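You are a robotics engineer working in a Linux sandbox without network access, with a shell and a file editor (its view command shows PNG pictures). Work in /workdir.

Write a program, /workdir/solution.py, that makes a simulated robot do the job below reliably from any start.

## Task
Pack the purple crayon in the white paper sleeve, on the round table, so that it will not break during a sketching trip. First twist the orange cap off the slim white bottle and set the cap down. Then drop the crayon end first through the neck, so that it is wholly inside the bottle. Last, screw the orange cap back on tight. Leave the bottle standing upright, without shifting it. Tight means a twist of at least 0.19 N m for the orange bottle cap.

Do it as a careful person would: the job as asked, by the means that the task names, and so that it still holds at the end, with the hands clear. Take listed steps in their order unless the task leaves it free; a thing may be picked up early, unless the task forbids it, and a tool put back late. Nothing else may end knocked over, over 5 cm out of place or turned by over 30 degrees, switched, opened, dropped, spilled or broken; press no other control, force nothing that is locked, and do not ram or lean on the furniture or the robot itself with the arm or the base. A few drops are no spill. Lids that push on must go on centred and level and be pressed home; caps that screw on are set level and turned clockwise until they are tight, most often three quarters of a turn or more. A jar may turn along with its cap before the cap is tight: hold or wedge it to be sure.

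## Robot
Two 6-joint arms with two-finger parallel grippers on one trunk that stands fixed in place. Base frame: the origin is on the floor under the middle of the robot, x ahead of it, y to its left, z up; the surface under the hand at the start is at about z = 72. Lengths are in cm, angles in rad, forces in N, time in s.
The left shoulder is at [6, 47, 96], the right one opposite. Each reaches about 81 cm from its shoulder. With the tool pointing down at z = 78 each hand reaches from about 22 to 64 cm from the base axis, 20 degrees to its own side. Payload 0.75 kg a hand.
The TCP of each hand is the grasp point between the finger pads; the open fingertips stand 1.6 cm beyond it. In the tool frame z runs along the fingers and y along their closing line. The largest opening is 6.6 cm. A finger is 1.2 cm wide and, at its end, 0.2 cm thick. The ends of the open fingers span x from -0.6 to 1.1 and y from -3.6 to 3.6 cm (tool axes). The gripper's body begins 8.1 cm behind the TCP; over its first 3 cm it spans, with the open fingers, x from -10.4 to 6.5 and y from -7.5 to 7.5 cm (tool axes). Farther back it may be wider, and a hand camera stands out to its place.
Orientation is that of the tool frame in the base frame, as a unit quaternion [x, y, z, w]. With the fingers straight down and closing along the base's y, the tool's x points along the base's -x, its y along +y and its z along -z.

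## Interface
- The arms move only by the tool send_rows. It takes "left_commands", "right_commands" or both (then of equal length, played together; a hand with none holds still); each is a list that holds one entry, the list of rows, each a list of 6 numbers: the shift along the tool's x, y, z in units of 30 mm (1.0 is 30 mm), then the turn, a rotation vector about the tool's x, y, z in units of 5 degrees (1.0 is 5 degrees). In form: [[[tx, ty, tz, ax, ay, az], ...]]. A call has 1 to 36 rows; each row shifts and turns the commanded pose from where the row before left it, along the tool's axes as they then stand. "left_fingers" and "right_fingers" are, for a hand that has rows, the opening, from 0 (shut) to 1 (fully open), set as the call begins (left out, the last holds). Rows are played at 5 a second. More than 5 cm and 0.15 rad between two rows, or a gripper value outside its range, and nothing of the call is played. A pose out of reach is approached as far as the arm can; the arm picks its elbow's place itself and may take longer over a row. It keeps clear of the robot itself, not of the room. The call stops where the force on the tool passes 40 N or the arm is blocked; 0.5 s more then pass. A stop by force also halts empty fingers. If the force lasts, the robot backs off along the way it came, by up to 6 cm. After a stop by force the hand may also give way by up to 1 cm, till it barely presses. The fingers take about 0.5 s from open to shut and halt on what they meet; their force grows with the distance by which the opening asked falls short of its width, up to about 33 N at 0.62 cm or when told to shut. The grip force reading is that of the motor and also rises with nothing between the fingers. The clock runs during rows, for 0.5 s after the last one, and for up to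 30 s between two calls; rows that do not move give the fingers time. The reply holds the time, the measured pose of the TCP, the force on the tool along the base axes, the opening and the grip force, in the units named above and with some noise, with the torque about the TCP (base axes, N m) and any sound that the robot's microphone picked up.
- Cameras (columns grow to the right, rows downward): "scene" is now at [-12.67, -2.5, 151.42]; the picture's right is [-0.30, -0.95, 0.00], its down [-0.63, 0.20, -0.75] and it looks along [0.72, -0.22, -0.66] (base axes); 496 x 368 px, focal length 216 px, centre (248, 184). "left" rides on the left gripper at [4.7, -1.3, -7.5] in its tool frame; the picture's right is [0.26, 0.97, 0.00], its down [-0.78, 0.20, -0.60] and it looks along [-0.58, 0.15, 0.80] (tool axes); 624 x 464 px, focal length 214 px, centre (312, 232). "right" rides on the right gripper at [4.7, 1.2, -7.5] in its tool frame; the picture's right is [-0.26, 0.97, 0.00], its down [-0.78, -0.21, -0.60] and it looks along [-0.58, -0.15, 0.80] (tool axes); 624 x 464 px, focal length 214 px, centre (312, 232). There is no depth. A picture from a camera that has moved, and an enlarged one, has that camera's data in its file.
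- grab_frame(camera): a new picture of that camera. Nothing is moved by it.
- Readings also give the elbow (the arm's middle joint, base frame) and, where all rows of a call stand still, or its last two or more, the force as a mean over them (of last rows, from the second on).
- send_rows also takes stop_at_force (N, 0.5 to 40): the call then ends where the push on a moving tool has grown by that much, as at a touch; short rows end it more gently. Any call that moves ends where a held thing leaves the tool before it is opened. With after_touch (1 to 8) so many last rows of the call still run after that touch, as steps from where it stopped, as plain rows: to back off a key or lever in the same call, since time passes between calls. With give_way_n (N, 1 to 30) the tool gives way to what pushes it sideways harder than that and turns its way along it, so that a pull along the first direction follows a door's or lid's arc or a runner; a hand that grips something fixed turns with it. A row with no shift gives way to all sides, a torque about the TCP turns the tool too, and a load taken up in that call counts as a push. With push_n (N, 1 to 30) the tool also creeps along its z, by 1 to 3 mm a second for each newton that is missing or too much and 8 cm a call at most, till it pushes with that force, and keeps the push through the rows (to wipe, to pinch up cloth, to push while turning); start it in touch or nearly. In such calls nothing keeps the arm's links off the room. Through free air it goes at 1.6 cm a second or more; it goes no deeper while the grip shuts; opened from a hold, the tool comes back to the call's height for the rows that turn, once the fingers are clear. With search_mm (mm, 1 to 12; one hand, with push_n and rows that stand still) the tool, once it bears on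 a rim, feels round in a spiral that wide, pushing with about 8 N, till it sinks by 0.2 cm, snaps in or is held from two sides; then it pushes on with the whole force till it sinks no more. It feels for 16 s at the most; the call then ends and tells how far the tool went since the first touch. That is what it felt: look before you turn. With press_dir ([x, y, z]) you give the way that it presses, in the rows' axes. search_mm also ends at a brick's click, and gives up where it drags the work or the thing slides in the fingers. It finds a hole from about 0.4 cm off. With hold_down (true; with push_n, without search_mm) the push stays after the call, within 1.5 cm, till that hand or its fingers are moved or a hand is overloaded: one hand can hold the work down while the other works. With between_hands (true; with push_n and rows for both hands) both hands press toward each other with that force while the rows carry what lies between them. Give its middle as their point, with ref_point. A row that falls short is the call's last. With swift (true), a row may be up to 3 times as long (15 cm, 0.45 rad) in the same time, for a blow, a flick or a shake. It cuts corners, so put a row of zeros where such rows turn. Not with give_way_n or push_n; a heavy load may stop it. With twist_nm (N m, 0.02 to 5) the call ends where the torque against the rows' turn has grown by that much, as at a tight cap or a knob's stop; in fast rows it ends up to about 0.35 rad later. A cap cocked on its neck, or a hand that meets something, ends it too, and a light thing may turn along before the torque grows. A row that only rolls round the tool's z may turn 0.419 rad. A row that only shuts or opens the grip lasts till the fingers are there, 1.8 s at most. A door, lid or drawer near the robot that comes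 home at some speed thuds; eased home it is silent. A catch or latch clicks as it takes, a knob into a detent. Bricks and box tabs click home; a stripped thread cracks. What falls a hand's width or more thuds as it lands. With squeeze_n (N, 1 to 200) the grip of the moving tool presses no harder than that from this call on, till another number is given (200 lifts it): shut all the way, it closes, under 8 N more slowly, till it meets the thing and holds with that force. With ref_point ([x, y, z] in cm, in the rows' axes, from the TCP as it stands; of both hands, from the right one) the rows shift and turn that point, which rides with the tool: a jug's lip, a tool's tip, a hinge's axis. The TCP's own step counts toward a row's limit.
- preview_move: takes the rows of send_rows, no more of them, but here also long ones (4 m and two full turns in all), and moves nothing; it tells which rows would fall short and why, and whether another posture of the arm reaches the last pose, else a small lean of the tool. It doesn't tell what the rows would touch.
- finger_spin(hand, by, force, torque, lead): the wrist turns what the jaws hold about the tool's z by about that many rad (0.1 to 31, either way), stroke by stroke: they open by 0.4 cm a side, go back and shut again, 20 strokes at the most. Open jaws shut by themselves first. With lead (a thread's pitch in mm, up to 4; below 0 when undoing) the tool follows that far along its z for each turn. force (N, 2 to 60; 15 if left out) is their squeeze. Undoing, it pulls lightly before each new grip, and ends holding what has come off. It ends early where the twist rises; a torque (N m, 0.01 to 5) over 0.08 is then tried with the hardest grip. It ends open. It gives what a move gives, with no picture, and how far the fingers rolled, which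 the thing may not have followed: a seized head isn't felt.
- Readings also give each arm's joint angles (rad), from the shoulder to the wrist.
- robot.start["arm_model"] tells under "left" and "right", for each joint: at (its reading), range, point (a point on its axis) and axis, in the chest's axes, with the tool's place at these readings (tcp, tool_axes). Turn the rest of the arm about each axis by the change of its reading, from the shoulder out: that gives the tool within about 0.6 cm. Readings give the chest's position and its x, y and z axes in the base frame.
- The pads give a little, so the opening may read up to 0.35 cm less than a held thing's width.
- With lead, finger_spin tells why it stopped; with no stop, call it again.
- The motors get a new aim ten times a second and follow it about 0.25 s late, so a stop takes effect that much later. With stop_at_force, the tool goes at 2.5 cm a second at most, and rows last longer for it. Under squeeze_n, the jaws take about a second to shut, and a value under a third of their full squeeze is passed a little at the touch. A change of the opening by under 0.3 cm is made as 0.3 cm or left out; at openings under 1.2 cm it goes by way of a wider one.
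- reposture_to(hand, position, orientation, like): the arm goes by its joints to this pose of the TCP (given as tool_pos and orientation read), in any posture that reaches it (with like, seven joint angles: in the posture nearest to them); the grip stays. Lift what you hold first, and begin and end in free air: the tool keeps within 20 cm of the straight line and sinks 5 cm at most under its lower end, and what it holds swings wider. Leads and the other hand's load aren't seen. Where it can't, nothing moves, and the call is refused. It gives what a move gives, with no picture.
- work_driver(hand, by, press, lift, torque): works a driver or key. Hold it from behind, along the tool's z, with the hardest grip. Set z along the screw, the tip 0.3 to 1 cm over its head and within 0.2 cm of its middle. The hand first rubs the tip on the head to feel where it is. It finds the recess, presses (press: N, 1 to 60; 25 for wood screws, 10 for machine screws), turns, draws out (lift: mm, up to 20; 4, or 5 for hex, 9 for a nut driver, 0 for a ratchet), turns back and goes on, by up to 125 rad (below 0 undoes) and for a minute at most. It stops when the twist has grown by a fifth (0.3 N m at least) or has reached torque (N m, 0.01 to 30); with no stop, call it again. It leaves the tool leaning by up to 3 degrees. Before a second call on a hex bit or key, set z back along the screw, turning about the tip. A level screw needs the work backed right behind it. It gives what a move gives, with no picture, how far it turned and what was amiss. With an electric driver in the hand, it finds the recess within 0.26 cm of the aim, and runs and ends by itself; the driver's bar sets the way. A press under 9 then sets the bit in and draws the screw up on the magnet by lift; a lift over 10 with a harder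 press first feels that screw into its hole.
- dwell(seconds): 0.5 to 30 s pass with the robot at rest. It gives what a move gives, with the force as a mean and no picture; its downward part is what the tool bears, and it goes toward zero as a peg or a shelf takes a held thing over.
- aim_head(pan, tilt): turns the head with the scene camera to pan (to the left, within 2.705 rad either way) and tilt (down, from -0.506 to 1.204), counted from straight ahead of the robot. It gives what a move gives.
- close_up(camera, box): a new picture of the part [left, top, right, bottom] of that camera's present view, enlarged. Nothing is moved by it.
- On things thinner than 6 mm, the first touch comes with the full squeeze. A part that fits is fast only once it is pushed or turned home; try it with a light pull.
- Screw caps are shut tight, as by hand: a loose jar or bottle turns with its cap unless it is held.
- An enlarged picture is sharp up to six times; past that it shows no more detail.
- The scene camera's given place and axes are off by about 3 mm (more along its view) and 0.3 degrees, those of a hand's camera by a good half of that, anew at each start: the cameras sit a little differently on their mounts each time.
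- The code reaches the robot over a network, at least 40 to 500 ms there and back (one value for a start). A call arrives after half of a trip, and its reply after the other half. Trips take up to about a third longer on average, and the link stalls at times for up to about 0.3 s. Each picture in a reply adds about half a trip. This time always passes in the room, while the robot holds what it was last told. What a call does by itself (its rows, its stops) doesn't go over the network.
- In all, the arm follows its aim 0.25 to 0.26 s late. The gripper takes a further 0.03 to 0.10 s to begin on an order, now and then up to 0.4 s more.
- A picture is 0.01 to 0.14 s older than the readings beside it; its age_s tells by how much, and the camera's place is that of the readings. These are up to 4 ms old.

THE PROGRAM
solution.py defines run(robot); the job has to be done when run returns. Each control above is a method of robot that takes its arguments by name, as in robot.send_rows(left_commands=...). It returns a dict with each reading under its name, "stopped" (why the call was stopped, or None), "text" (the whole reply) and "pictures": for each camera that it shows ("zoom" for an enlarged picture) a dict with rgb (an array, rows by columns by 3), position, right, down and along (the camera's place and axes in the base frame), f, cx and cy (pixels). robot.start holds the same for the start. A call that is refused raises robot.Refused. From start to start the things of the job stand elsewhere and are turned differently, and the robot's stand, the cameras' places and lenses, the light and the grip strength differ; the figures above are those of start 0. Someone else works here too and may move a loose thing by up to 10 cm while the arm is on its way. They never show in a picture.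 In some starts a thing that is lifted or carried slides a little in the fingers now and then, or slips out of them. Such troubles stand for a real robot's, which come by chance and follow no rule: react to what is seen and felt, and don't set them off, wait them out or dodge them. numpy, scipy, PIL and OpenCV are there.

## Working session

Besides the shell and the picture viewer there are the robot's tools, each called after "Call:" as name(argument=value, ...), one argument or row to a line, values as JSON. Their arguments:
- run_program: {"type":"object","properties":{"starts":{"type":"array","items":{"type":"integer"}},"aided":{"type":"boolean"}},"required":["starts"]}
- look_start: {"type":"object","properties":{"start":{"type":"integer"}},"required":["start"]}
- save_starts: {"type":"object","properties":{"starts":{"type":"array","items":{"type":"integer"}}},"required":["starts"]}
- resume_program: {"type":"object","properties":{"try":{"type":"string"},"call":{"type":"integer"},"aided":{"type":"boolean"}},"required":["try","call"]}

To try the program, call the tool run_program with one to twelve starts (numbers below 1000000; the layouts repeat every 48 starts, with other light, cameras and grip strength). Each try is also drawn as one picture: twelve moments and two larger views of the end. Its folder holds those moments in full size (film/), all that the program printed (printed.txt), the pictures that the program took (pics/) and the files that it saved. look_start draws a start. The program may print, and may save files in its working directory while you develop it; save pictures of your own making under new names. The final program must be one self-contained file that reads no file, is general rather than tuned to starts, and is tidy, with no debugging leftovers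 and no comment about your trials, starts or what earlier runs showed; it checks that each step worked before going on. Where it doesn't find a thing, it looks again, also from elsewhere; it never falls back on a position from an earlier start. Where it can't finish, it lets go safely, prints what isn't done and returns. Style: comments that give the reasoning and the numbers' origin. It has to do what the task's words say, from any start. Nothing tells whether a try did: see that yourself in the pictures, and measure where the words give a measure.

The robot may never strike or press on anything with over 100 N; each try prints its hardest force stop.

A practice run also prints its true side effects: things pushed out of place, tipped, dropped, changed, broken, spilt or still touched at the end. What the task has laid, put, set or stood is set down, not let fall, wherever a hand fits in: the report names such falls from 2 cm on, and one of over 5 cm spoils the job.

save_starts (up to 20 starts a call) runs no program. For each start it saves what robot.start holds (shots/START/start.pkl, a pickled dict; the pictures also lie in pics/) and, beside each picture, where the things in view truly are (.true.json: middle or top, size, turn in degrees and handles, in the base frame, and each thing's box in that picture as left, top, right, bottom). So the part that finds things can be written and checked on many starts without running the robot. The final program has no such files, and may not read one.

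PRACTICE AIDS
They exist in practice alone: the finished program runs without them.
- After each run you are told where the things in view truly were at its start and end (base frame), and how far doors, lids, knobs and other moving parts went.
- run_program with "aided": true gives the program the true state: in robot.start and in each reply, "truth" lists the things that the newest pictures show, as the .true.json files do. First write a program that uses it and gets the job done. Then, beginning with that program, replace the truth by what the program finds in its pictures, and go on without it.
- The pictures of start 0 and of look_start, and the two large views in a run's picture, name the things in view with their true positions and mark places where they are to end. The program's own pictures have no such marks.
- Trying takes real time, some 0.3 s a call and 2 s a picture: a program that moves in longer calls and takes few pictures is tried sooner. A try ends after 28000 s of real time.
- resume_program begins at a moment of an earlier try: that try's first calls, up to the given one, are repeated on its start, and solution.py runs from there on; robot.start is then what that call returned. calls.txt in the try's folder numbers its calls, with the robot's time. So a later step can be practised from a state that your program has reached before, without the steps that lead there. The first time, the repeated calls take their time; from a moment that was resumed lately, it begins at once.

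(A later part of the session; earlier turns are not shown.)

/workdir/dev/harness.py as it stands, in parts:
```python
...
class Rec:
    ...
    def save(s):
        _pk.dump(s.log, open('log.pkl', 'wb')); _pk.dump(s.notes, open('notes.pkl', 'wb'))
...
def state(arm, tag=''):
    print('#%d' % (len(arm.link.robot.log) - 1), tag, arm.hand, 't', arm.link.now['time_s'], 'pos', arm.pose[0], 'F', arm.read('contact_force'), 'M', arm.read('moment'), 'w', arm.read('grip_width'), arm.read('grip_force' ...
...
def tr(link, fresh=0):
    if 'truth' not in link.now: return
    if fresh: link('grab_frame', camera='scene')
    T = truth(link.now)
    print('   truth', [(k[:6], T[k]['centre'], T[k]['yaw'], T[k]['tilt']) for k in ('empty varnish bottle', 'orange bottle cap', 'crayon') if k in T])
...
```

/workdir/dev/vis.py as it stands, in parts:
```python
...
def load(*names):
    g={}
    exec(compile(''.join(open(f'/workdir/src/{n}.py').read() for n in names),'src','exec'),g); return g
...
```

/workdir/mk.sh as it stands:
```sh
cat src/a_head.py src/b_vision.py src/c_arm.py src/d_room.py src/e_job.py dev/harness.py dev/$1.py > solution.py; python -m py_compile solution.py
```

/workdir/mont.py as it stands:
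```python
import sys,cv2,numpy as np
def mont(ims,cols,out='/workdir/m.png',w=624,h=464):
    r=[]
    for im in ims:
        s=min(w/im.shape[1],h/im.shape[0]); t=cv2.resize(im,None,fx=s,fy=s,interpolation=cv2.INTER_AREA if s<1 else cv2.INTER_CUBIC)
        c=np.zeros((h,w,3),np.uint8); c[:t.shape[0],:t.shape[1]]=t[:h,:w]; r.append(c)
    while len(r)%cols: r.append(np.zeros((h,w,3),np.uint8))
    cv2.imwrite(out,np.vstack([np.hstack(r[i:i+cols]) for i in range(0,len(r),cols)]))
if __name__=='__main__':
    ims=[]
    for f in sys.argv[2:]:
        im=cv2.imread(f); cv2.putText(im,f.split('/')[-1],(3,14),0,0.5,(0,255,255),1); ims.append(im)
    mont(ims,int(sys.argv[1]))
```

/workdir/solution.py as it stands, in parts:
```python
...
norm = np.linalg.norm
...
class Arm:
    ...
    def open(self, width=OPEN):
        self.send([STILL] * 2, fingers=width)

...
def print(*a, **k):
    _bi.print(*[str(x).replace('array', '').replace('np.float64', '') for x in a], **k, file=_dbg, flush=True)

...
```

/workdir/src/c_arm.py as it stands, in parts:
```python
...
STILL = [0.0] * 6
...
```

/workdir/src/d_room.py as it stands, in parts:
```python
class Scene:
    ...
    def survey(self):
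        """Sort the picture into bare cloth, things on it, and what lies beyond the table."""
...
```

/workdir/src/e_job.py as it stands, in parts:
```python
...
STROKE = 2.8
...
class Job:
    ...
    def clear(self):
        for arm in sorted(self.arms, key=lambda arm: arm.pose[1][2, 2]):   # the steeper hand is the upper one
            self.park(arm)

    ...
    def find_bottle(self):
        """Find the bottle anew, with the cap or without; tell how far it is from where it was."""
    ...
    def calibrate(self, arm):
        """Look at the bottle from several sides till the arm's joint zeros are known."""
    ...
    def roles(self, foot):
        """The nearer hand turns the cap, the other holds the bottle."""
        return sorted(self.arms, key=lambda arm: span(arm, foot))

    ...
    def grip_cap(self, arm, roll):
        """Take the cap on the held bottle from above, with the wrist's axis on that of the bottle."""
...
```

```bash
cd /workdir && python mont.py 3 runs/021_start13/pics/{120_zoom,131_left,132_zoom,136_left,137_zoom,138_zoom,140_left,141_zoom,143_zoom,151_zoom,149_zoom,108_zoom}.png; cat runs/021_start26/dbg.txt | cut -c1-220 | grep -v "locate\|sight\|travel" 
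```

```text
== uncap
    settle right [ 0.13 -0.15 -0.26] [-0.19  0.35 -0.22]
#29 hold right t 36.7 pos [ 50.11 -16.44  81.39] F [-6.6, -3.8, 4.9] M [-0.09, 0.11, 0.06] w 2.81 32.7 q [0.599, 0.602, 0.0, 2.105, 0.0, -0.75, 0.024]
   truth [('empty ', [50.4, -17.0, 79.7], 134.0, 1), ('orange', [50.3, -17.0, 86.8], 134.0, 1), ('crayon', [36.4, -11.0, 72.4], 130.0, 0)]
    lower 0.5 [ 0.09  0.1  -0.2 ] [-3.9, -1.5, -0.4]
    lower 1.0 [ 0.26  0.2  -0.2 ] [-5.8, -2.1, 2.9]
#35 carried right t 45.0 pos [ 47.38 -13.24  81.18] F [-5.8, -2.1, 2.9] M [0.27, -0.23, -0.08] w 2.81 33.0 q [0.675, 0.614, 0.0, 2.117, -0.003, -0.792, 0.028]
   truth [('empty ', [47.6, -13.8, 79.5], 139.0, 1), ('orange', [47.7, -13.7, 86.6], 139.0, 1), ('crayon', [36.4, -11.0, 72.4], 130.0, 0)]
    settle left [ 0.03 -0.07  0.11] [-0.12 -0.01  0.04]
#65 hold left t 85.9 pos [ 47.4  -13.41  81.71] F [-9.5, 14.9, 7.5] M [0.37, 0.14, -0.03] w 2.81 32.9 q [0.974, 1.176, 0.0, 1.038, -0.023, -0.482, -0.009]
   truth [('empty ', [47.5, -14.0, 79.7], 139.0, 1), ('orange', [47.4, -14.0, 86.8], 139.0, 1), ('crayon', [36.4, -11.0, 72.4], 130.0, 0)]
  see 2 (([ 0.3 , -0.03,  0.12]), ([-2.3, -0.5, -0. ]), ([0.76, 0.31]))
    settle right [-0.16  0.08  0.28] [ 0.16  0.23 -0.17]
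  see 2 (([-0.39, -0.17, -0.08]), ([1.3, 0.5, 0. ]), ([0.84, 0.64]))
    settle right [-0.13  0.22  0.18] [ 0.38 -0.09  0.12]
    settle right [-0.09  0.09  0.04] [0.06 0.05 0.08]
#73 cap right t 96.4 pos [ 47.08 -13.52  87.39] F [-5.4, -5.3, -0.3] M [0.06, 0.05, 0.0] w 2.93 32.9 q [0.682, 0.665, 0.0, 1.183, 0.0, 1.241, 2.8]
   truth [('empty ', [47.5, -14.1, 79.7], 139.0, 2), ('orange', [47.3, -14.1, 86.8], 139.0, 2), ('crayon', [36.4, -11.0, 72.4], 130.0, 0)]
#78 broke right t 103.2 pos [ 46.89 -13.46  87.2 ] F [-6.2, -2.6, 0.4] M [0.37, -0.42, -0.05] w 2.93 33.1 q [0.682, 0.665, 0.0, 1.192, 0.007, 1.234, 2.201]
   truth [('empty ', [47.4, -14.0, 79.5], 143.0, 1), ('orange', [47.2, -14.0, 86.7], 173.0, 1), ('crayon', [36.4, -11.0, 72.4], 130.0, 0)]
#84 undone right t 118.1 pos [ 47.12 -13.5   87.83] F [1.5, 1.0, -0.1] M [-0.23, 0.22, -0.01] w 2.96 33.1 q [0.682, 0.663, 0.0, 1.173, 0.0, 1.253, -2.796]
   truth [('empty ', [47.5, -13.9, 79.5], 143.0, 1), ('orange', [47.6, -13.9, 87.2], -100.0, 1), ('crayon', [36.4, -11.0, 72.4], 130.0, 0)]
#86 lifted right t 120.6 pos [ 47.15 -13.47  88.56] F [7.6, 5.4, -1.2] M [0.06, -0.09, 0.01] w 2.96 32.7 q [0.682, 0.66, 0.0, 1.155, -0.002, 1.278, -2.793]
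#86  left t 120.6 pos [ 47.53 -13.4   81.53] F [-1.5, 1.0, 0.9] M [0.06, 0.01, 0.01] w 2.75 32.5 q [0.972, 1.183, 0.0, 1.03, -0.019, -0.485, -0.007]
   truth [('empty ', [47.5, -13.9, 79.5], 143.0, 1), ('orange', [47.5, -13.9, 87.9], -100.0, 1), ('crayon', [36.4, -11.0, 72.4], 130.0, 0)]
    lower 0.5 [-0.04 -0.01 -0.16] [-7.2, -3.5, 7.8]
    lower 1.0 [ 0.16  0.08 -0.17] [-13.5, -6.8, 11.2]
   truth [('empty ', [47.5, -13.8, 79.5], 142.0, 0), ('orange', [40.3, -28.7, 73.2], -110.0, 0), ('crayon', [36.4, -11.0, 72.4], 130.0, 0)]
== pack
grasp left 1.016927 30 -1 8.46941830151141
    settle left [ 0.22 -0.15  0.33] [-0.38 -0.25  0.29]
    settle left [-0.07 -0.18  0.45] [-0.06  0.15  0.09]
    lower 0.5 [-0.09 -0.22 -0.05] [0.7, -2.1, 1.5]
    lower 1.0 [ 0.01 -0.36 -0.08] [1.5, -2.8, 3.8]
#115 crayon left t 165.0 pos [35.59 -9.39 73.61] F [0.0, 2.4, 3.3] M [-0.07, -0.13, -0.08] w 0.7 15.0 q [1.127, 1.03, 0.0, 1.098, -0.279, 0.525, -2.716]
   truth [('empty ', [47.5, -13.8, 79.5], 142.0, 0), ('orange', [40.3, -28.7, 73.2], -110.0, 0), ('crayon', [36.4, -11.0, 72.4], 130.0, 5)]
  in hand [[4.69, 0.07, 3.9], [-3.08, 0.09, -1.02]] [0.   0.98 0.93] [ 36.27 -10.55  80.03] 0.7
   truth [('empty ', [47.5, -13.8, 79.5], 142.0, 0), ('orange', [40.3, -28.7, 73.2], -110.0, 0), ('crayon', [36.3, -11.0, 79.8], 129.0, 5)]
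   refused [-1.13  0.69  1.31  0.22  0.66  2.79] [-1.07  0.59  1.39  1.1   0.39 -1.24]
  in hand [[4.59, -0.05, 4.11], [-3.16, -0.01, -0.84]] [0.   0.79 1.  ] [42.93 -7.04 91.97] 0.7
   truth [('empty ', [47.5, -13.8, 79.5], 142.0, 0), ('orange', [40.3, -28.7, 73.2], -110.0, 0), ('crayon', [43.3, -7.6, 92.1], 153.0, 91)]
    settle left [ 0.22  0.23 -0.02] [0.   0.22 0.17]
    settle left [-0.04 -0.05  0.05] [ 0.02 -0.13 -0.41]
  in hand [[4.69, -0.03, 4.26], [-2.97, -0.02, -0.85]] [0.   0.48 0.87] [ 47.32 -13.42  92.69] 0.7
   truth [('empty ', [47.5, -13.8, 79.5], 142.0, 0), ('orange', [40.3, -28.7, 73.2], -110.0, 0), ('crayon', [47.5, -13.7, 92.7], 141.0, 92)]
   truth [('empty ', [47.5, -13.8, 79.5], 142.0, 0), ('orange', [40.3, -28.7, 73.2], -110.0, 0), ('crayon', [47.5, -13.7, 92.7], 141.0, 92)]
   truth [('empty ', [47.5, -13.8, 79.5], 142.0, 0), ('orange', [40.3, -28.7, 73.2], -110.0, 0), ('crayon', [47.5, -13.8, 88.8], 126.0, 91)]
  #133 send_rows None ['heard: thud']
   truth [('empty ', [47.5, -13.8, 79.5], 142.0, 0), ('orange', [40.3, -28.7, 73.2], -110.0, 0), ('crayon', [47.8, -14.1, 77.0], -57.0, 88)]
   truth [('empty ', [47.5, -13.8, 79.5], 142.0, 0), ('orange', [40.3, -28.7, 73.2], -110.0, 0), ('crayon', [47.7, -14.0, 77.0], 130.0, 90)]
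== recap
    settle left [-0.11 -0.1   0.47] [-0.03 -0.2  -0.2 ]
#151 hold left t 209.0 pos [ 47.31 -13.54  81.39] F [-7.0, 8.8, 5.6] M [0.32, 0.25, 0.04] w 2.73 32.5 q [0.976, 1.183, 0.0, 1.03, -0.026, -0.473, -0.005]
   truth [('empty ', [47.3, -14.0, 79.6], 143.0, 2), ('orange', [40.3, -28.7, 73.2], -110.0, 0), ('crayon', [47.1, -14.2, 77.1], -165.0, 95)]
    settle right [-0.07 -0.01  0.1 ] [-0.07  0.09 -0.05]
    settle right [0.08 0.07 0.2 ] [ 0.13 -0.29 -0.14]
#158 cap picked right t 218.3 pos [ 40.5  -28.16  73.82] F [-0.8, 0.4, 0.2] M [0.1, -0.21, 0.05] w 2.96 33.0 q [0.496, 0.548, 0.0, 1.969, 0.009, 0.581, -2.796]
   truth [('empty ', [47.4, -14.0, 79.7], 143.0, 1), ('orange', [40.3, -28.7, 73.3], -111.0, 1), ('crayon', [47.1, -14.3, 77.2], -166.0, 95)]
  seat 0 [-0.12 -0.02  2.09] [ 0.5 -0.8] off [-1.38 -1.43 -0.04] 19.08 [ 47.32 -13.46  72.04] [-1.2 -0.3] [1.] [0.86 0.42]
   truth [('empty ', [47.4, -14.0, 79.6], 143.0, 1), ('orange', [45.7, -15.5, 92.4], -102.0, 1), ('crayon', [47.1, -14.3, 77.1], -167.0, 95)]
  seat 1 [-0.19  0.01  2.03] [ 0.7 -1. ] off [-0.03 -0.09 -0.  ] 16.06 [ 47.28 -13.5   71.99] [-1.2 -0.2] [0.98] [0.86 0.  ]
   truth [('empty ', [47.4, -14.0, 79.6], 143.0, 1), ('orange', [47.1, -14.1, 89.4], -101.0, 1), ('crayon', [47.1, -14.3, 77.1], -167.0, 95)]
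#166 seated 13.58 right t 228.8 pos [ 47.13 -13.42  87.6 ] F [-3.2, -4.1, 1.2] M [0.23, -0.04, -0.03] w 2.93 33.3 q [0.682, 0.656, 0.0, 1.196, 0.002, 1.223, -2.806]
   truth [('empty ', [47.4, -13.9, 79.6], 142.0, 1), ('orange', [47.2, -14.0, 87.0], -101.0, 1), ('crayon', [47.1, -14.1, 77.1], -178.0, 96)]
   turn 0.30 twist 0.05 z 87.58 [2.7, 2.3, 2.7]
   turn 0.60 twist 0.03 z 87.57 [3.6, 2.4, 3.2]
   turn 0.90 twist 0.09 z 87.55 [-5.8, -5.9, -1.7]
   turn 1.20 twist 0.10 z 87.58 [-16.3, -14.1, -4.0]
   turn 1.50 twist 0.05 z 87.55 [0.4, -1.4, 2.7]
   turn 1.80 twist 0.08 z 87.53 [4.3, 2.5, 1.5]
   turn 2.10 twist 0.08 z 87.50 [7.2, 4.9, 3.5]
   turn 2.40 twist 0.09 z 87.47 [-2.9, -3.6, 0.5]
   turn 2.70 twist 0.14 z 87.48 [-11.5, -9.9, -2.6]
   turn 2.78 twist 0.11 z 87.48 [-9.3, -7.4, -0.9]
   turn 3.08 twist 0.08 z 87.43 [-3.6, -1.7, 1.5]
   turn 3.38 twist 0.12 z 87.44 [-8.1, -5.5, -0.7]
   turn 3.68 twist 0.02 z 87.45 [-2.3, -2.7, 1.6]
   turn 3.98 twist 0.05 z 87.44 [-4.8, -3.0, -0.2]
   turn 4.28 twist 0.09 z 87.43 [-5.7, -3.9, -1.2]
   turn 4.58 twist 0.27 z 87.43 [-8.1, -5.4, -1.3]
   turn 4.66 twist 0.34 z 87.43 [0.3, 1.5, 0.3]
   truth [('empty ', [47.5, -13.8, 79.7], 139.0, 2), ('orange', [47.4, -14.0, 86.8], -7.0, 2), ('crayon', [47.2, -13.9, 77.2], -172.0, 95)]
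   truth [('empty ', [47.4, -13.7, 79.5], 139.0, 0), ('orange', [47.4, -13.7, 86.6], -7.0, 0), ('crayon', [47.1, -13.5, 77.0], 151.0, 98)]
```

View /workdir/m.png

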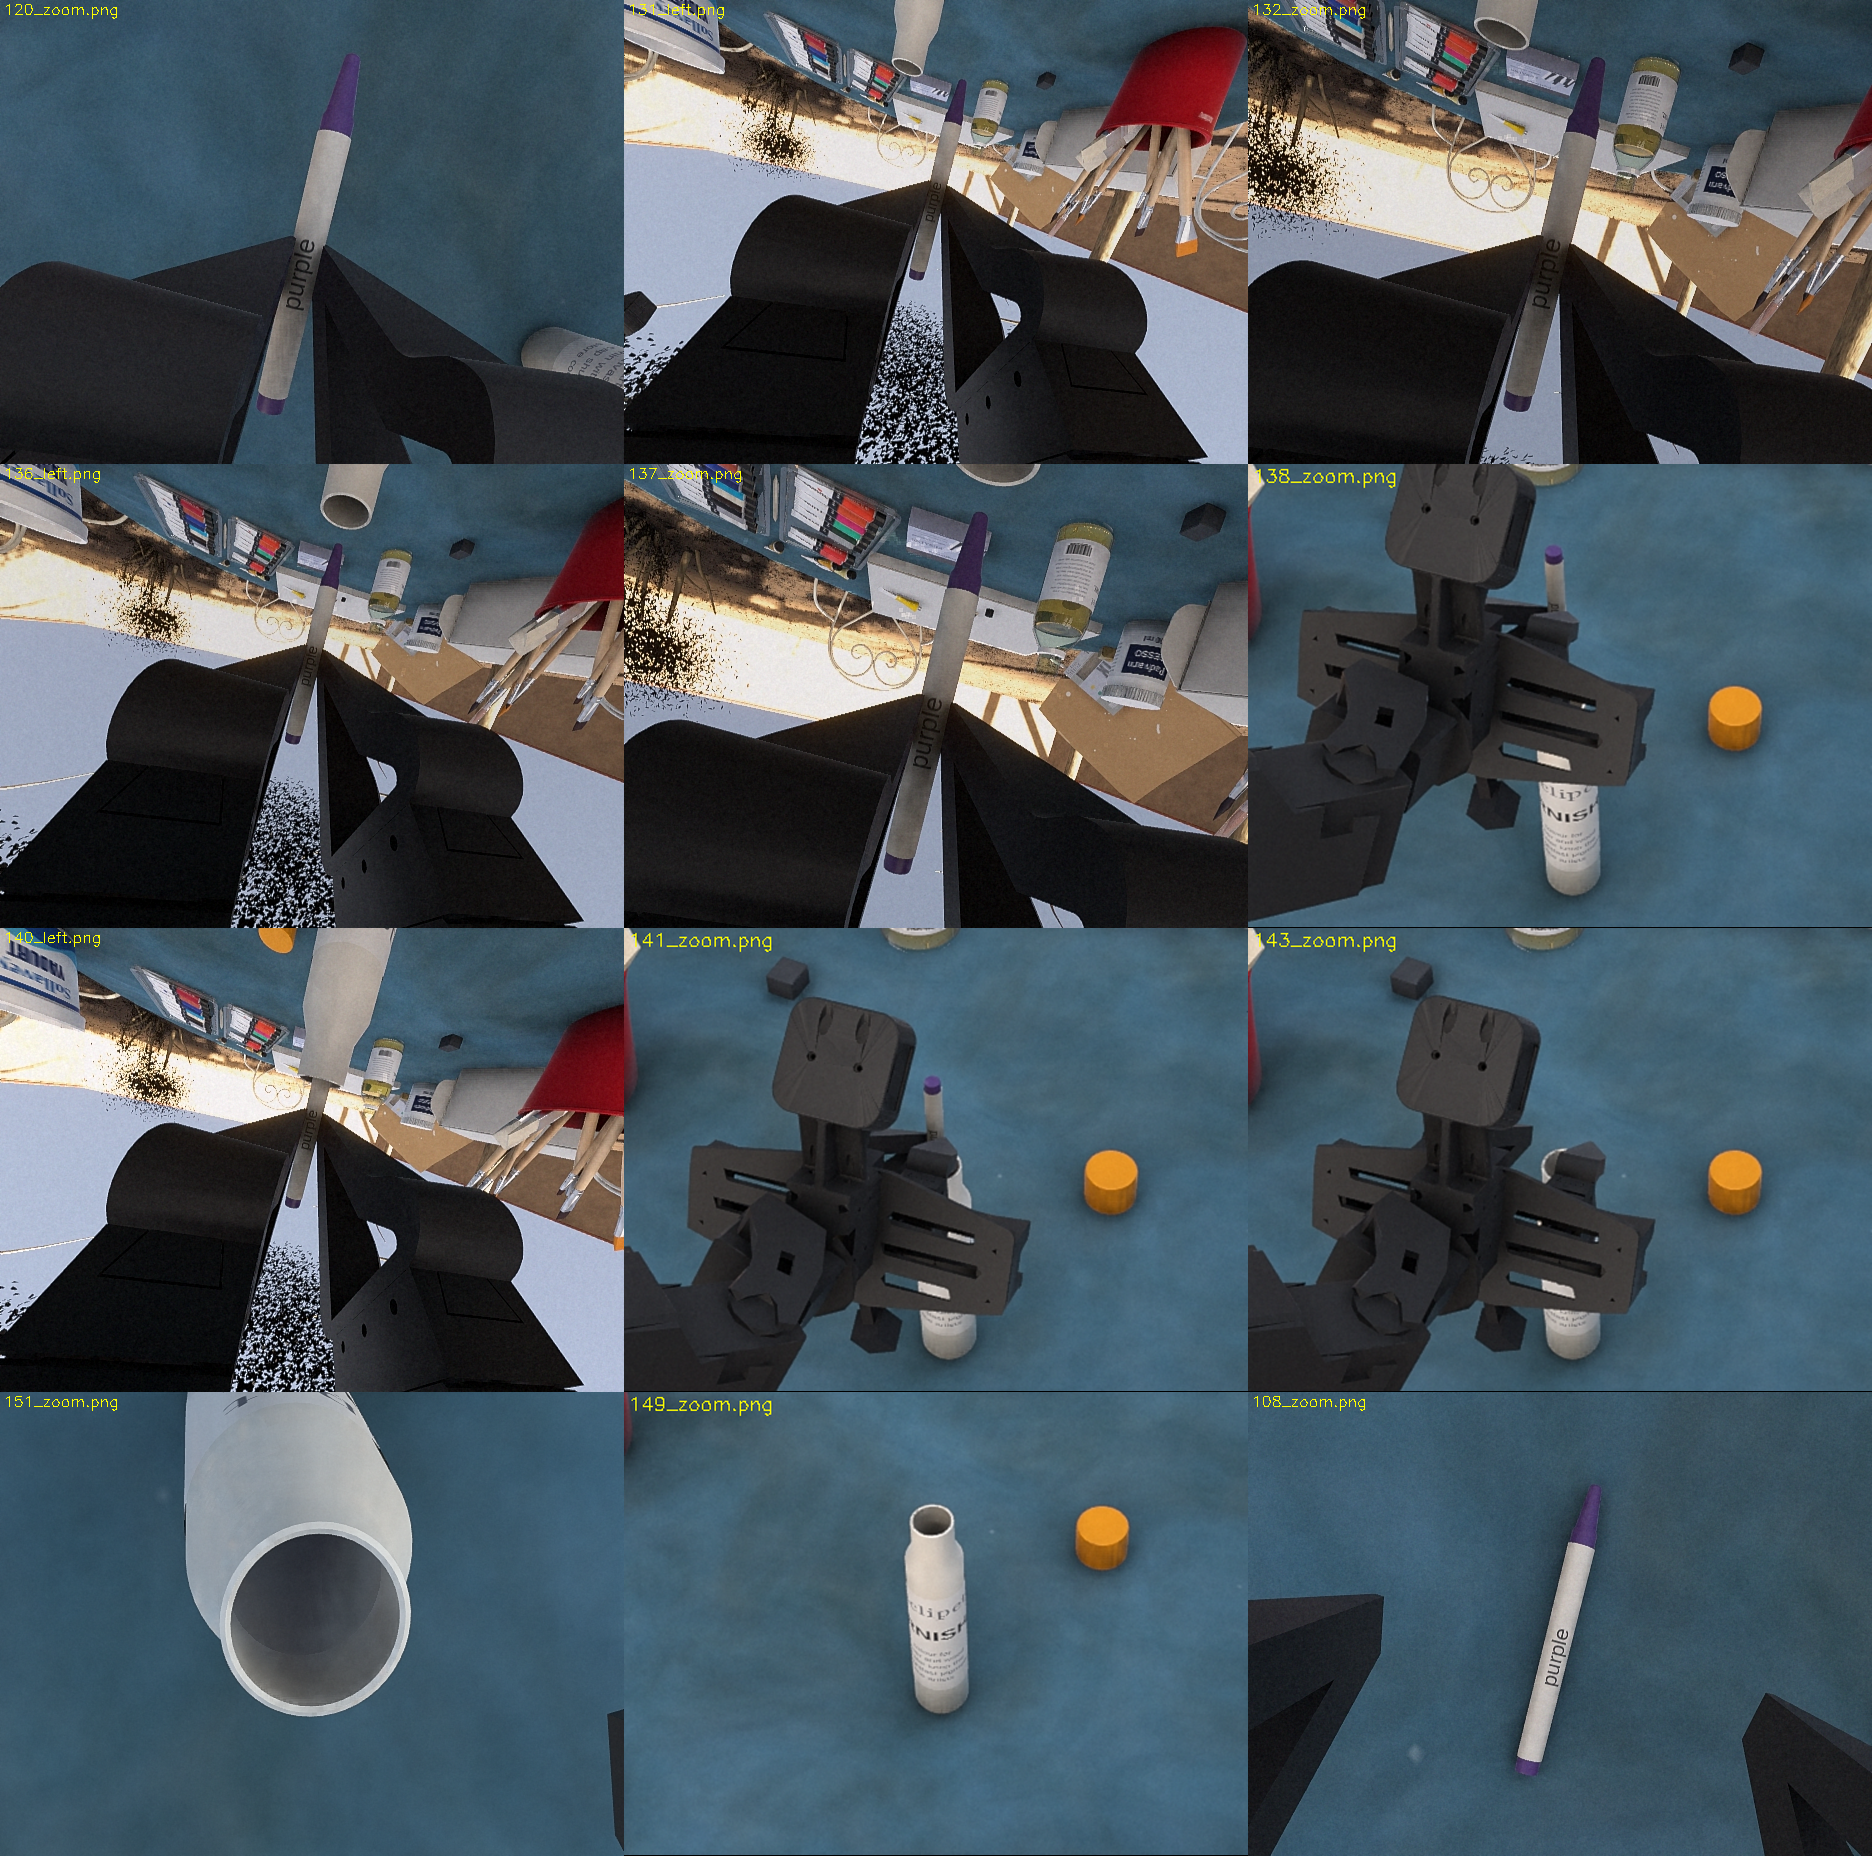

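```bash
cd /workdir && grep -l "push_n" dev/*.py old/* runs/*/solution.py; cat dev/an17.py; python - <<'E'
import pickle,numpy as np,json,glob
for n in range(34):
    s=pickle.load(open(f'shots/{n}/start.pkl','rb'))
    T={t['name']:t for f in glob.glob(f'shots/{n}/pics/*.true.json') for t in json.load(open(f))['things']}
    b=np.array(T['empty varnish bottle']['centre']); c=T.get('crayon',{}).get('centre')
    sh={h:np.array(s['arm_model'][h]['point'][1])+s['chest position'] for h in('left','right')}
    print(n,b[:2],c and c[:2],[round(float(np.linalg.norm(b[:2]-sh[h][:2])),1) for h in sh],sh['left'].round(1))
E
```

```text
import sys,time,json,os; sys.path.insert(0,'dev')
from vis import *
from itertools import product
from scipy.spatial.distance import cdist
g=load('a_head','b_vision','c_arm'); globals().update(g)
np.set_printoptions(legacy='1.25',precision=2)
link,arms,T,it=replay('013_start6',g)
def block(x,y,z): return [p for p in product(*[np.linspace(a,b,int((b-a)/2.6)+2) for a,b in(x,y,z)])]
HULL=np.array(block((-2.6,2.6),(-7.5,7.5),(-11.5,-7.5))+block((-10.4,6.5),(-2.3,2.3),(-13,-8))+block((-3,3),(-3,3),(-24,-13))+[(x*(0.85+.3*d),y*(1.6+.3*d),1.6-d) for x in(-1,0,1) for y in(-1,1) for d in(0,2.3,4.6,7)])
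print(len(HULL))
def spot(b):
    best=[]
    for t,h in(('left','right'),('right','left')):
        dt,dh=[norm(b[:2]-arms[a].shoulder[:2]) for a in(t,h)]
        if dt<=57.3 and dh<=78: return b
    G=np.mgrid[20:70:.5,-40:40:.5].reshape(2,-1).T
    dl,dr=[norm(G-arms[a].shoulder[:2],axis=1) for a in('left','right')]
    G=G[(np.minimum(dl,dr)<=56)&(np.maximum(dl,dr)<=76.5)]
    return np.append(G[norm(G-b[:2],axis=1).argmin()],72)
def plan(c,ax,b):
    ob=rings(b,UP,[(s,1.5) for s in np.arange(0,15.1,1.5)],6); out=[]
    for (h,arm),end,tilt,lean,off in product(arms.items(),(1,-1),(30,22,14),(0,5,-5,10,-10),(1,0,2)):
        e=ax*end; t=np.radians(tilt)
        axes=turn(e*np.radians(lean))@frame(e*np.sin(t)-UP*np.cos(t),e)
        p=c-off*e-1.45*axes[:,2]
        qs=[q for q in arm.postures(p,axes,0.08) if abs(q[4])>0.3]
        if not qs or arm.chain.slack(p,axes)<0.7: continue
        q=qs[0]; q2=arm.nearest(p+10*UP,axes,q,0.05)
        if q2 is None or np.abs(q2-q).max()>0.9 or abs(q2[4])<0.25: continue
        cl=cdist(p+HULL@axes.T,ob).min()
        if cl<2.0: continue
        P=b+21.5*UP; ins=None
        for yaw in(0,15,-15,30,-30):
            A=about_z(np.radians(yaw))@arm.pitched(P,tilt); PP=P-1.45*A[:,2]
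            qq=[q for q in arm.postures(PP,A,0.1) if abs(q[4])>0.3]
            if qq and arm.chain.slack(PP,A)>0.7: ins=yaw,qq[0]; break
        if ins is None: continue
        out.append((abs(lean)/5+(30-tilt)/16+abs(off-1)*.5+max(0,5-cl)*.5+(end<0)*.3+abs(ins[0])/30,h,end,tilt,lean,off,round(cl,1),q.round(1),ins[0],ins[1].round(1)))
    return sorted(out,key=lambda r:r[0])
L=[]
for s in sorted(int(d) for d in os.listdir('shots')):
    th={}
    for c in ('scene','left','right'):
        for t in json.load(open(f'shots/{s}/pics/000_{c}.true.json'))['things']: th.setdefault(t['name'],t)
    b=np.array(th['empty varnish bottle']['centre']); b[2]=72; c=np.array(th['crayon']['centre']); a=np.radians(th['crayon']['yaw'])
    L.append((s,b,c,a)); w=spot(b); P=plan(c,np.array([np.cos(a),np.sin(a),0]),w)
    if len(P)<25: print(s,c[:2],round(np.degrees(a)),b[:2],'carry %.1f'%norm(w-b),'bc %.0f'%norm(w-c),len(P),P[0][1:] if P else '-----')
pickle.dump(L,open('dev/layouts.pkl','wb'))
rng=np.random.default_rng(0); bad=0
for s,b,c,a in L*3:
    w=spot(b); a=rng.uniform(0,6.28)
    if not plan(c,np.array([np.cos(a),np.sin(a),0]),w): bad+=1; print('bad',s,round(norm(w-c)),round(np.degrees(a)),end='; ')
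print(bad)
0 [ 54.2 -12.2] [39.4, 1.5] [76.3, 59.4] [ 6. 47. 96.]
1 [ 38.5 -16.3] [53.0, -12.5] [71.2, 44.7] [ 6. 47. 96.]
2 [ 41.4 -22.6] [36.6, 10.5] [78.1, 43.0] [ 6. 47. 96.]
3 [ 58.6 -25.4] [49.1, 6.8] [89.5, 56.9] [ 6. 47. 96.]
4 [ 38.8 -19.6] [40.7, 4.8] [74.2, 42.7] [ 6. 47. 96.]
5 [36.3 -7.4] [49.4, 8.6] [62.3, 49.9] [ 6. 47. 96.]
6 [55.2 -7.2] [52.0, -0.9] [73.2, 63.3] [ 6. 47. 96.]
7 [ 53.1 -13.8] [42.0, -12.4] [76.9, 57.6] [ 6. 47. 96.]
8 [ 53.5 -15.4] [45.2, 15.4] [78.4, 57.0] [ 6. 47. 96.]
9 [ 39.  -15.7] [31.5, 7.2] [70.9, 45.5] [ 6. 47. 96.]
10 [ 36.7 -15.6] [49.6, 2.8] [69.7, 43.9] [ 6. 47. 96.]
11 [42.6 -4.4] [41.4, 9.0] [63.1, 56.2] [ 6. 47. 96.]
12 [37.6 -6.2] [51.1, -4.6] [61.9, 51.6] [ 6. 47. 96.]
13 [ 41.5 -10.8] [48.8, 3.0] [67.8, 50.7] [ 6. 47. 96.]
14 [ 46.6 -23.1] [42.9, -9.3] [81.0, 47.1] [ 6. 47. 96.]
15 [43.6  7.9] [35.6, 19.9] [54.3, 66.5] [ 6. 47. 96.]
16 [ 47.  -26.9] [40.4, 5.2] [84.5, 45.7] [ 6. 47. 96.]
17 [ 44.5 -10.5] [32.9, -6.2] [69.2, 53.0] [ 6. 47. 96.]
18 [ 56.4 -24.7] [50.2, 5.9] [87.6, 55.1] [ 6. 47. 96.]
19 [ 36.3 -16. ] [45.2, 4.0] [69.9, 43.3] [ 6. 47. 96.]
20 [55.9 -9.8] [36.1, -5.4] [75.6, 62.2] [ 6. 47. 96.]
21 [ 47.9 -16.8] [56.6, -4.6] [76.3, 51.6] [ 6. 47. 96.]
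22 [ 33.7 -10.5] [43.7, -0.8] [63.8, 45.8] [ 6. 47. 96.]
23 [ 56.6 -12.5] [38.1, 7.1] [78.1, 61.3] [ 6. 47. 96.]
24 [ 43.7 -20.8] [42.6, 10.4] [77.6, 45.9] [ 6. 47. 96.]
25 [ 40.7 -22.3] [44.1, -4.0] [77.5, 42.6] [ 6. 47. 96.]
26 [ 50.2 -17. ] [36.4, -11.0] [77.8, 53.4] [ 6. 47. 96.]
27 [ 49.4 -19.2] [52.5, 5.3] [79.1, 51.5] [ 6. 47. 96.]
28 [ 34.9 -19.3] [31.7, -5.0] [72.4, 40.0] [ 6. 47. 96.]
29 [ 34.2 -18. ] [28.9, -3.2] [70.8, 40.5] [ 6. 47. 96.]
30 [ 61.1 -18.5] [42.9, 10.1] [85.6, 62.0] [ 6. 47. 96.]
31 [52.4 -3.6] [30.6, 8.4] [68.7, 63.5] [ 6. 47. 96.]
32 [44.1 -3.5] [37.6, -6.8] [63.3, 57.8] [ 6. 47. 96.]
33 [50.4 -1.1] [40.5, 9.3] [65.5, 63.9] [ 6. 47. 96.]grep: old/src1: Is a directory
grep: old/src2: Is a directory
```

```bash
cd /workdir && ls runs; for i in 1 2 3 4 5 6 7 8 9 10 11 13 14; do echo "--- e$i"; head -40 dev/e$i.py | cut -c1-170 | grep -v "^$" | head -14; done
```

```text
003_start13
004_start13
005_start13
006_start13
007_start13
008_start13
009_start13
010_start17
010_start19
011_start19
012_start19
013_start0
013_start1
013_start11
013_start12
013_start15
013_start22
013_start23
013_start30
013_start32
013_start5
013_start6
013_start9
014_start0
015_start0
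016_start13
016_start20
017_start13
018_start13
018_start20
019_start13
019_start26
020_start17
020_start26
021_start13
021_start26
--- e1
def run(robot):
    d=Dev(robot)
    try:
        print(robot.start['truth'])
        T=truth(robot.start); b=np.array(T['empty varnish bottle']['centre']); c=np.array(T['crayon']['centre'])
        sc=robot.start['pictures']['scene']
        r=d.zoom('scene',sc,b,40,'bottle'); print(r['text']); print({k:v for k,v in r['pictures']['zoom'].items() if k!='rgb'},r['pictures']['zoom']['rgb'].shape)
        d.zoom('scene',sc,c,40,'crayon')
        d.zoom('scene',sc,d.pose('right')[0]+[0,0,10],60,'hand')
        for i in range(2):
            r=d.move('right',d.cmd['right'][0],tag='still')
        print(r['text'])
        u=unit((b-SH['right'])*[1,1,0]); R=frame([0,0,-1],-u)
        d.move('right',[b[0],b[1],97],R,'above')
--- e2
def run(robot):
    d=Dev(robot); ch={h:Chain(robot.start['arm_model'][h],np.array(robot.start['chest position'])) for h in SH}
    rec=[]
    def note(h,tag):
        q=np.array(d.last[h+'_joint angles']); qc,_=ch[h].ik(*d.cmd[h],q); qm,_=ch[h].ik(*d.pose(h),q); J=ch[h].fk(q)[2]
        tau=J.T@np.r_[np.array(d.last[h+'_contact_force'])/100,d.last[h+'_moment']]
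        rec.append((h,tag,d.last['time_s'],d.cmd[h],d.pose(h),qc,qm,q,tau))
    def steps(h):
        p=d.cmd[h][0]
        for ax in range(3):
            for k in (1,1,1,1,-1,-1,-1,-1,-1,-1,1,1):
                p=p+0.3*k*np.eye(3)[ax]; d.move(h,p,pad=2); note(h,'ax%d %d'%(ax,k))
        for i in range(3): d.call('dwell',seconds=3); note(h,'dwell')
    try:
--- e3
CAPPED=[(BODY,pale),(CAP+[CAP_SEAT,0],orange)]
def see(arm,base,axis,parts,coarse=True):
    v=arm.look(rings(base,axis,np.vstack([p for p,_ in parts]),8),0.14 if coarse else 0.05)
    if coarse: base,axis=snap(v,base,axis,parts)
    r=fit(v,base,axis,parts)
    p,R=arm.pose
    print('see',arm.hand,r['base'],'top',r['base']+15.8*r['axis'],'tilt',np.degrees(r['axis'][:2]),np.array(r['share']),'in tool: foot',R.T@(r['base']-p),'axis',np.degree
    return r['base'],r['axis']
def run(robot):
    robot=Rec(robot); link=Link(robot)
    try:
        T=truth(robot.start); b=np.array(T['empty varnish bottle']['centre']); b[2]=72
        L,R=Arm(link,'left'),Arm(link,'right')
        scene=View(robot.start['pictures']['scene'])
--- e4
def roll(arm,by,rise=0,rate=0.3,**o):
    p,R=arm.aim; n=int(abs(by)/rate)+1
    rows=[[0,0,-rise/3/n,0,0,float(np.degrees(by/n)/5)] for i in range(n)]+[[0.]*6]*2
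    arm.aim=p-R[:,2]*rise,R@turn([0,0,by])
    return arm.send(rows,**o)
def run(robot):
    robot=Rec(robot)
    try:
        link,L,R=restore(robot,'005_start13',30)
        b=np.array([41.5,-10.8,72])
        state(R,'0')
        print(link('preview_move',right_commands=[[[0,0,0,0,0,33]]])['text'])
        print(link('preview_move',right_commands=[[[0,0,0,0,0,-33]]])['text'])
        for stroke in range(2):
--- e5
def run(robot):
    robot=Rec(robot)
    try:
        link,L,R=restore(robot,'006_start13',69)
        scene=View(robot.start['pictures']['scene'])
        b=np.array([41.5,-10.8,72]); lb=np.array([40.5,-11.8,71.6])
        p,Rr=R.pose
        for dz in (0.5,1.2,2.5):
            R.line(p+dz*UP,Rr,step=0.4,learn=False); state(R,'lift'); state(L); R.look([b,b+19*UP],0.05); tr(link)
        R.line(p+5*UP,R.pitched(b,90)); R.look([b,b+15*UP],0.05)
        spot=b+[-3,-13,0]
        R.line(spot+20*UP,R.pitched(spot,90)); R.look([b,b+15*UP],0.05)
        L.look([lb+12*UP,lb+15*UP],0.1)
        close_up(link,'scene',scene,[b,b+[0,0,15]],0.0)
--- e6
def roll(arm,by,rise=0,rate=0.3,**o):
    p,R=arm.aim; n=int(abs(by)/rate)+1
    rows=[[0,0,-rise/3/n,0,0,float(np.degrees(by/n)/5)] for i in range(n)]+[[0.]*6]*2
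    arm.aim=p-R[:,2]*rise,R@turn([0,0,by])
    return arm.send(rows,**o)
def run(robot):
    robot=Rec(robot)
    try:
        link,L,R=restore(robot,'007_start13',74)
        b=np.array([41.5,-10.8,72])
        def peek(tag):
            state(R,tag); R.look([b,b+17*UP],0.05); tr(link)
        p,Rr=R.pose
        peek('start')
--- e7
def roll(arm,by,rise=0,rate=0.3,**o):
    p,R=arm.aim; n=int(abs(by)/rate)+1
    rows=[[0,0,-rise/3/n,0,0,float(np.degrees(by/n)/5)] for i in range(n)]+[[0.]*6]*2
    arm.aim=p-R[:,2]*rise,R@turn([0,0,by])
    return arm.send(rows,**o)
def run(robot):
    robot=Rec(robot)
    try:
        link,L,R=restore(robot,'008_start13',128)
        b=np.array([41.5,-10.8,72])
        def peek(tag):
            state(R,tag); R.look([b,b+17*UP],0.05); tr(link)
        R.send([[0.]*6]*3,fingers=4.5); peek('open')
        roll(R,-2.8-R.joints[5]); peek('back')
--- e8
CAPPED=[(BODY,pale),(CAP+[CAP_SEAT,0],orange)]
def run(robot):
    robot=Rec(robot); link=Link(robot)
    try:
        T=truth(robot.start); b=np.array(T['empty varnish bottle']['centre']); b[2]=72
        L,R=Arm(link,'left'),Arm(link,'right')
        def park(A):
            s=np.sign(A.shoulder[1]); p=np.array([24,s*38,104.]); A.swing(A.posture(p,A.pitched(p,90),1.4)[0])
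        park(L); park(R)
        for A in (R,L):
            v=A.outward(b); d=norm((b-A.shoulder)[:2])
            for pitch,yaw,rl,back,z,wr in [(90,0,0,max(0,d-56),23,1.4),(90,0,1.5,max(0,d-56)+3,23,1.4),(90,0,2.9,max(0,d-56)+8,22,1.4),(90,0,-1.5,max(0,d-56)+3,23,1.4),
                        (65,0,0,8,20,1),(60,35,0,9,20,1),(60,-35,0,9,20,1),(60,0,2.9,14,17,1),(85,0,2.9,22,6,1),(60,0,2.9,22,6,.5),(70,0,1.5,22,8,.7),
                        (10,0,0,12,14,-.8),(10,0,0,8,9,-.8),(10,0,0,4,9,-.8),(10,0,0,8,15,-.8),(0,0,0,8,17,-.8),(10,20,0,9,12,-.8),(10,-20,0,9,12,-.8),(25,0,0,14,10,-.5),
--- e9
def run(robot):
    robot=Rec(robot); link=Link(robot)
    try:
        L,R=Arm(link,'left'),Arm(link,'right')
        b=np.array([44,-6,72.]); Rr=R.pitched(b,90); q0=R.posture(b+[0,0,24],Rr,1.4)[0]; R.swing(q0)
        def show(tag): print(tag,((R.joints-q0)*1000).round(1),R.read('tool_pos'),link.now['chest position'],link.now['time_s'])
        for i in range(10): R.send([[0.]*6]); show('zero')
        for i in range(4): link('dwell',seconds=1); show('dwell')
        for i in range(12): R.send([[0,0,0.001*(-1)**i,0,0,0]]); show('tiny')
        for i in range(12): R.send([[0,0,0.03*(-1)**i,0,0,0]]); show('1mm')
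        for i in range(12): R.send([[0,0,0.2,0,0,0],[0,0,-0.2,0,0,0]]); show('6mm')
        for i in range(12): R.send([[0,0,0.02,0,0,0]]*10+[[0,0,-0.02,0,0,0]]*10); show('6mm slow')
    finally: robot.save()
--- e10
CAPPED=[(BODY,pale),(CAP+[CAP_SEAT,0],orange)]
def park(A):
    p=np.array([24,np.sign(A.shoulder[1])*38,104.]); A.swing(A.nearest(p,A.pitched(p,90),np.array([0,0,2,0,1.4,0])))
def run(robot):
    robot=Rec(robot); link=Link(robot)
    try:
        T=truth(robot.start); b=np.array(T['empty varnish bottle']['centre']); b[2]=72; c=np.array(T['crayon']['centre'])
        L,R=Arm(link,'left'),Arm(link,'right')
        park(L); park(R)
        scene=View(robot.start['pictures']['scene'])
        close_up(link,'scene',scene,np.array([[x,y,z] for x in (24,68) for y in (-38,30) for z in (72,80)]),0)
        close_up(link,'scene',scene,np.array([b,b+16*UP]),0)
        close_up(link,'scene',scene,np.array([c]),0)
        A=min((L,R),key=lambda a:norm(a.shoulder-c))
--- e11
def run(robot):
    robot=Rec(robot); link=Link(robot)
    try:
        L,R=Arm(link,'left'),Arm(link,'right')
        p=np.array([24,-38,104.]); R.swing(R.nearest(p,R.pitched(p,90),np.array([0,0,2,0,1.4,0])))
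        scene=View(robot.start['pictures']['scene'])
        p=np.array([42,5,108.]); sight=unit(p-scene.eye); out=L.outward(p); z=unit(out-sight*(out@sight))
        for ax in (frame(z,sight),frame(z,np.cross(z,sight))):
            L.swing(L.nearest(p,ax,L.joints))
            P,A=L.pose; close_up(link,'scene',scene,np.array([P-20*A[:,2],P+2*A[:,2]]),0.08)
        L.send([[0.]*6]*3,fingers=0.8); close_up(link,'scene',scene,np.array([P-20*A[:,2],P+2*A[:,2]]),0.08); link('grab_frame',camera='left')
        L.swing(L.nearest(p,frame(z,sight),L.joints));P,A=L.pose; close_up(link,'scene',scene,np.array([P-20*A[:,2],P+2*A[:,2]]),0.08)
        L.send([[0.]*6]*3,fingers=3.0); link('grab_frame',camera='left')
        L.send([[0.]*6]*3,fingers=6.6); link('grab_frame',camera='left')
--- e13
def run(robot):
    robot=Rec(robot)
    link,L,R=restore(robot,'016_start13',59)
    q0=L.joints; print(q0)
    def go(q,like=True):
        place,axes=L.chain.forward(np.array(q))
        k=dict(hand='left',position=[float(v) for v in place],orientation=[float(v) for v in Rotation.from_matrix(axes).as_quat()])
        if like: k['like']=[float(v) for v in np.insert(np.array(q)*L.chain.signs,2,0.)]
        try: r=link('reposture_to',**k); print(q,place,'ok',L.joints,r['time_s']); return True
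        except Trouble as t: print(q,place,t)
    for q in ([-1.03,0.41,1.85,0.04,-1.04,-0.02],[-1.03,0.41,1.85,0.0,-1.04,0],[-1.03,0.41,1.85,0.0,-0.9,0],[-1.03,0.41,1.85,0.0,-0.7,0],[-1.03,0.41,1.85,0.0,-0.5,0],[-1.
--- e14
def run(robot):
    robot=Rec(robot)
    try:
        job=Job(robot); turner,holder=job.prepare(); job.calibrate(turner); job.calibrate(holder)
        job.hold(holder,5)
        job.grip_cap(turner,0)
        P,A=holder.pose
        def test(tag):
            out=[]
            for i in range(8):
                turner.roll(0.08,0.1); job.link('grab_frame',camera='scene') if i in(3,7) else 0
                T=truth(job.link.now); out.append((turner.read('moment')[2],T['empty varnish bottle']['yaw'],T['orange bottle cap']['yaw']) if i in (3,7) else turner.read
            print(tag,holder.read('grip_width'),holder.read('grip_force'),turner.read('grip_force'),out)
        for press in (1.6,0.8,0):
```

```bash
cd /workdir && cat > dev/e15.py <<'E'

def run(robot):
    robot=Rec(robot)
    try:
        job=Job(robot); job.clear(); job.find_bottle(); job.scene.survey()
        turner,holder=job.roles(job.foot)
        job.calibrate(turner)
        base,axis=job.grip_cap(turner,STROKE)
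        for push in (15,30):
            r=job.link('send_rows',**{turner.hand+'_commands':[[STILL]*5]},push_n=push)
            state(turner,'pushed %d'%push); tr(job.link,1)
            for i in range(4):
                r=job.link('send_rows',**{turner.hand+'_commands':[[[0,0,0,0,0,-0.8]]*3+[STILL]*2]},push_n=push)
                state(turner,'turn'); tr(job.link,1)
    except Trouble as t: print('TROUBLE',t)
    finally: robot.save()
E
sh mk.sh e15
```

```text
(no output)
```

Call:
run_program(
  starts=[13,2],
  aided=true,
)

```text
start 13: the program ran to its end; ended at 64 s after 46 calls; force stops 0; side effects: varnish bottle/cap is still touched; picture: runs/022_start13/film.png
truly, at the start (base frame, cm): empty varnish bottle middle [41.5, -10.8, 79.5], turned -142.0 degrees; crayon middle [48.8, 3.0, 72.4], turned -17.0 degrees; orange bottle cap middle [41.5, -10.8, 86.6], turned -142.0 degrees
truly, at the end (base frame, cm): empty varnish bottle middle [43.2, -9.2, 79.5], turned -44.0 degrees; crayon middle [48.8, 3.0, 72.4], turned -17.0 degrees; orange bottle cap middle [43.1, -9.2, 86.6], turned -44.0 degrees; narrow white paintbrush middle [65.7, 7.6, 79.2], turned -157.0 degrees; black round paintbrush middle [70.6, 4.9, 84.4], turned -153.0 degrees; wide white paintbrush middle [68.7, 7.6, 79.3], turned -138.0 degrees; red brush pot middle [66.7, 9.0, 77.0], turned -135.0 degrees; fine round paintbrush middle [70.8, 6.0, 83.2], turned -130.0 degrees; brown round paintbrush middle [71.2, 6.4, 82.8], turned -130.0 degrees; dark putty eraser middle [72.5, -6.4, 72.9]; capped round paintbrush middle [71.9, 6.4, 85.7], turned -147.0 degrees; orange round paintbrush middle [72.1, 8.5, 84.0], turned -142.0 degrees; medium flat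 paintbrush middle [70.7, 11.4, 82.1], turned -99.0 degrees; small dark flat paintbrush middle [70.0, 12.4, 81.7], turned -114.0 degrees; linseed oil bottle middle [76.3, -16.3, 79.1], turned -170.0 degrees; dark flat paintbrush middle [70.5, 13.2, 83.5], turned -115.0 degrees

start 2: the program ran to its end; ended at 51 s after 46 calls; force stops 0; side effects: varnish bottle/cap is still touched; picture: runs/022_start2/film.png
truly, at the start (base frame, cm): empty varnish bottle middle [41.4, -22.6, 79.5], turned 176.0 degrees; crayon middle [36.6, 10.5, 72.4], turned 81.0 degrees; orange bottle cap middle [41.4, -22.6, 86.6], turned 176.0 degrees; white bottle cap middle [30.0, -40.0, 73.1], turned -135.0 degrees; water tub middle [39.8, -59.0, 78.2], turned -153.0 degrees; narrow white paintbrush middle [62.2, 11.1, 79.2], turned -157.0 degrees; paint tube middle [54.6, -48.5, 72.7], turned 130.0 degrees; black round paintbrush middle [67.0, 8.5, 84.4], turned -153.0 degrees
truly, at the end (base frame, cm): empty varnish bottle middle [43.3, -21.4, 79.5], turned -86.0 degrees; crayon middle [36.6, 10.5, 72.4], turned 81.0 degrees; orange bottle cap middle [43.3, -21.5, 86.6], turned -86.0 degrees; white bottle cap middle [30.0, -40.0, 73.1], turned -135.0 degrees; paint tube middle [65.3, -38.9, 72.7], turned 131.0 degrees; linseed oil bottle middle [72.8, -12.8, 79.1], turned -170.0 degrees; paint tube middle [54.6, -48.5, 72.7], turned 130.0 degrees; tube cap middle [68.8, -35.8, 73.1], turned 131.0 degrees; paint tube middle [66.6, -40.8, 72.7], turned 131.0 degrees; tube cap middle [70.2, -37.7, 73.1], turned 131.0 degrees; paint tube middle [56.2, -50.3, 72.7], turned 130.0 degrees; dark putty eraser middle [69.0, -2.8, 72.9]; charcoal box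 middle [74.1, -29.4, 73.0], turned -123.0 degrees; charcoal box tray middle [74.1, -29.4, 72.6], slid to 0.0 (shut 0.0, open 8.2); paint tube middle [68.3, -42.4, 72.7], turned 131.0 degrees; paint tube middle [57.8, -52.0, 72.7], turned 130.0 degrees
truly, parts that move: charcoal box tray slides from 0 (shut) to 82 (open) mm: 0 at the start, 0 to 0 on the way, 0 at the end
```

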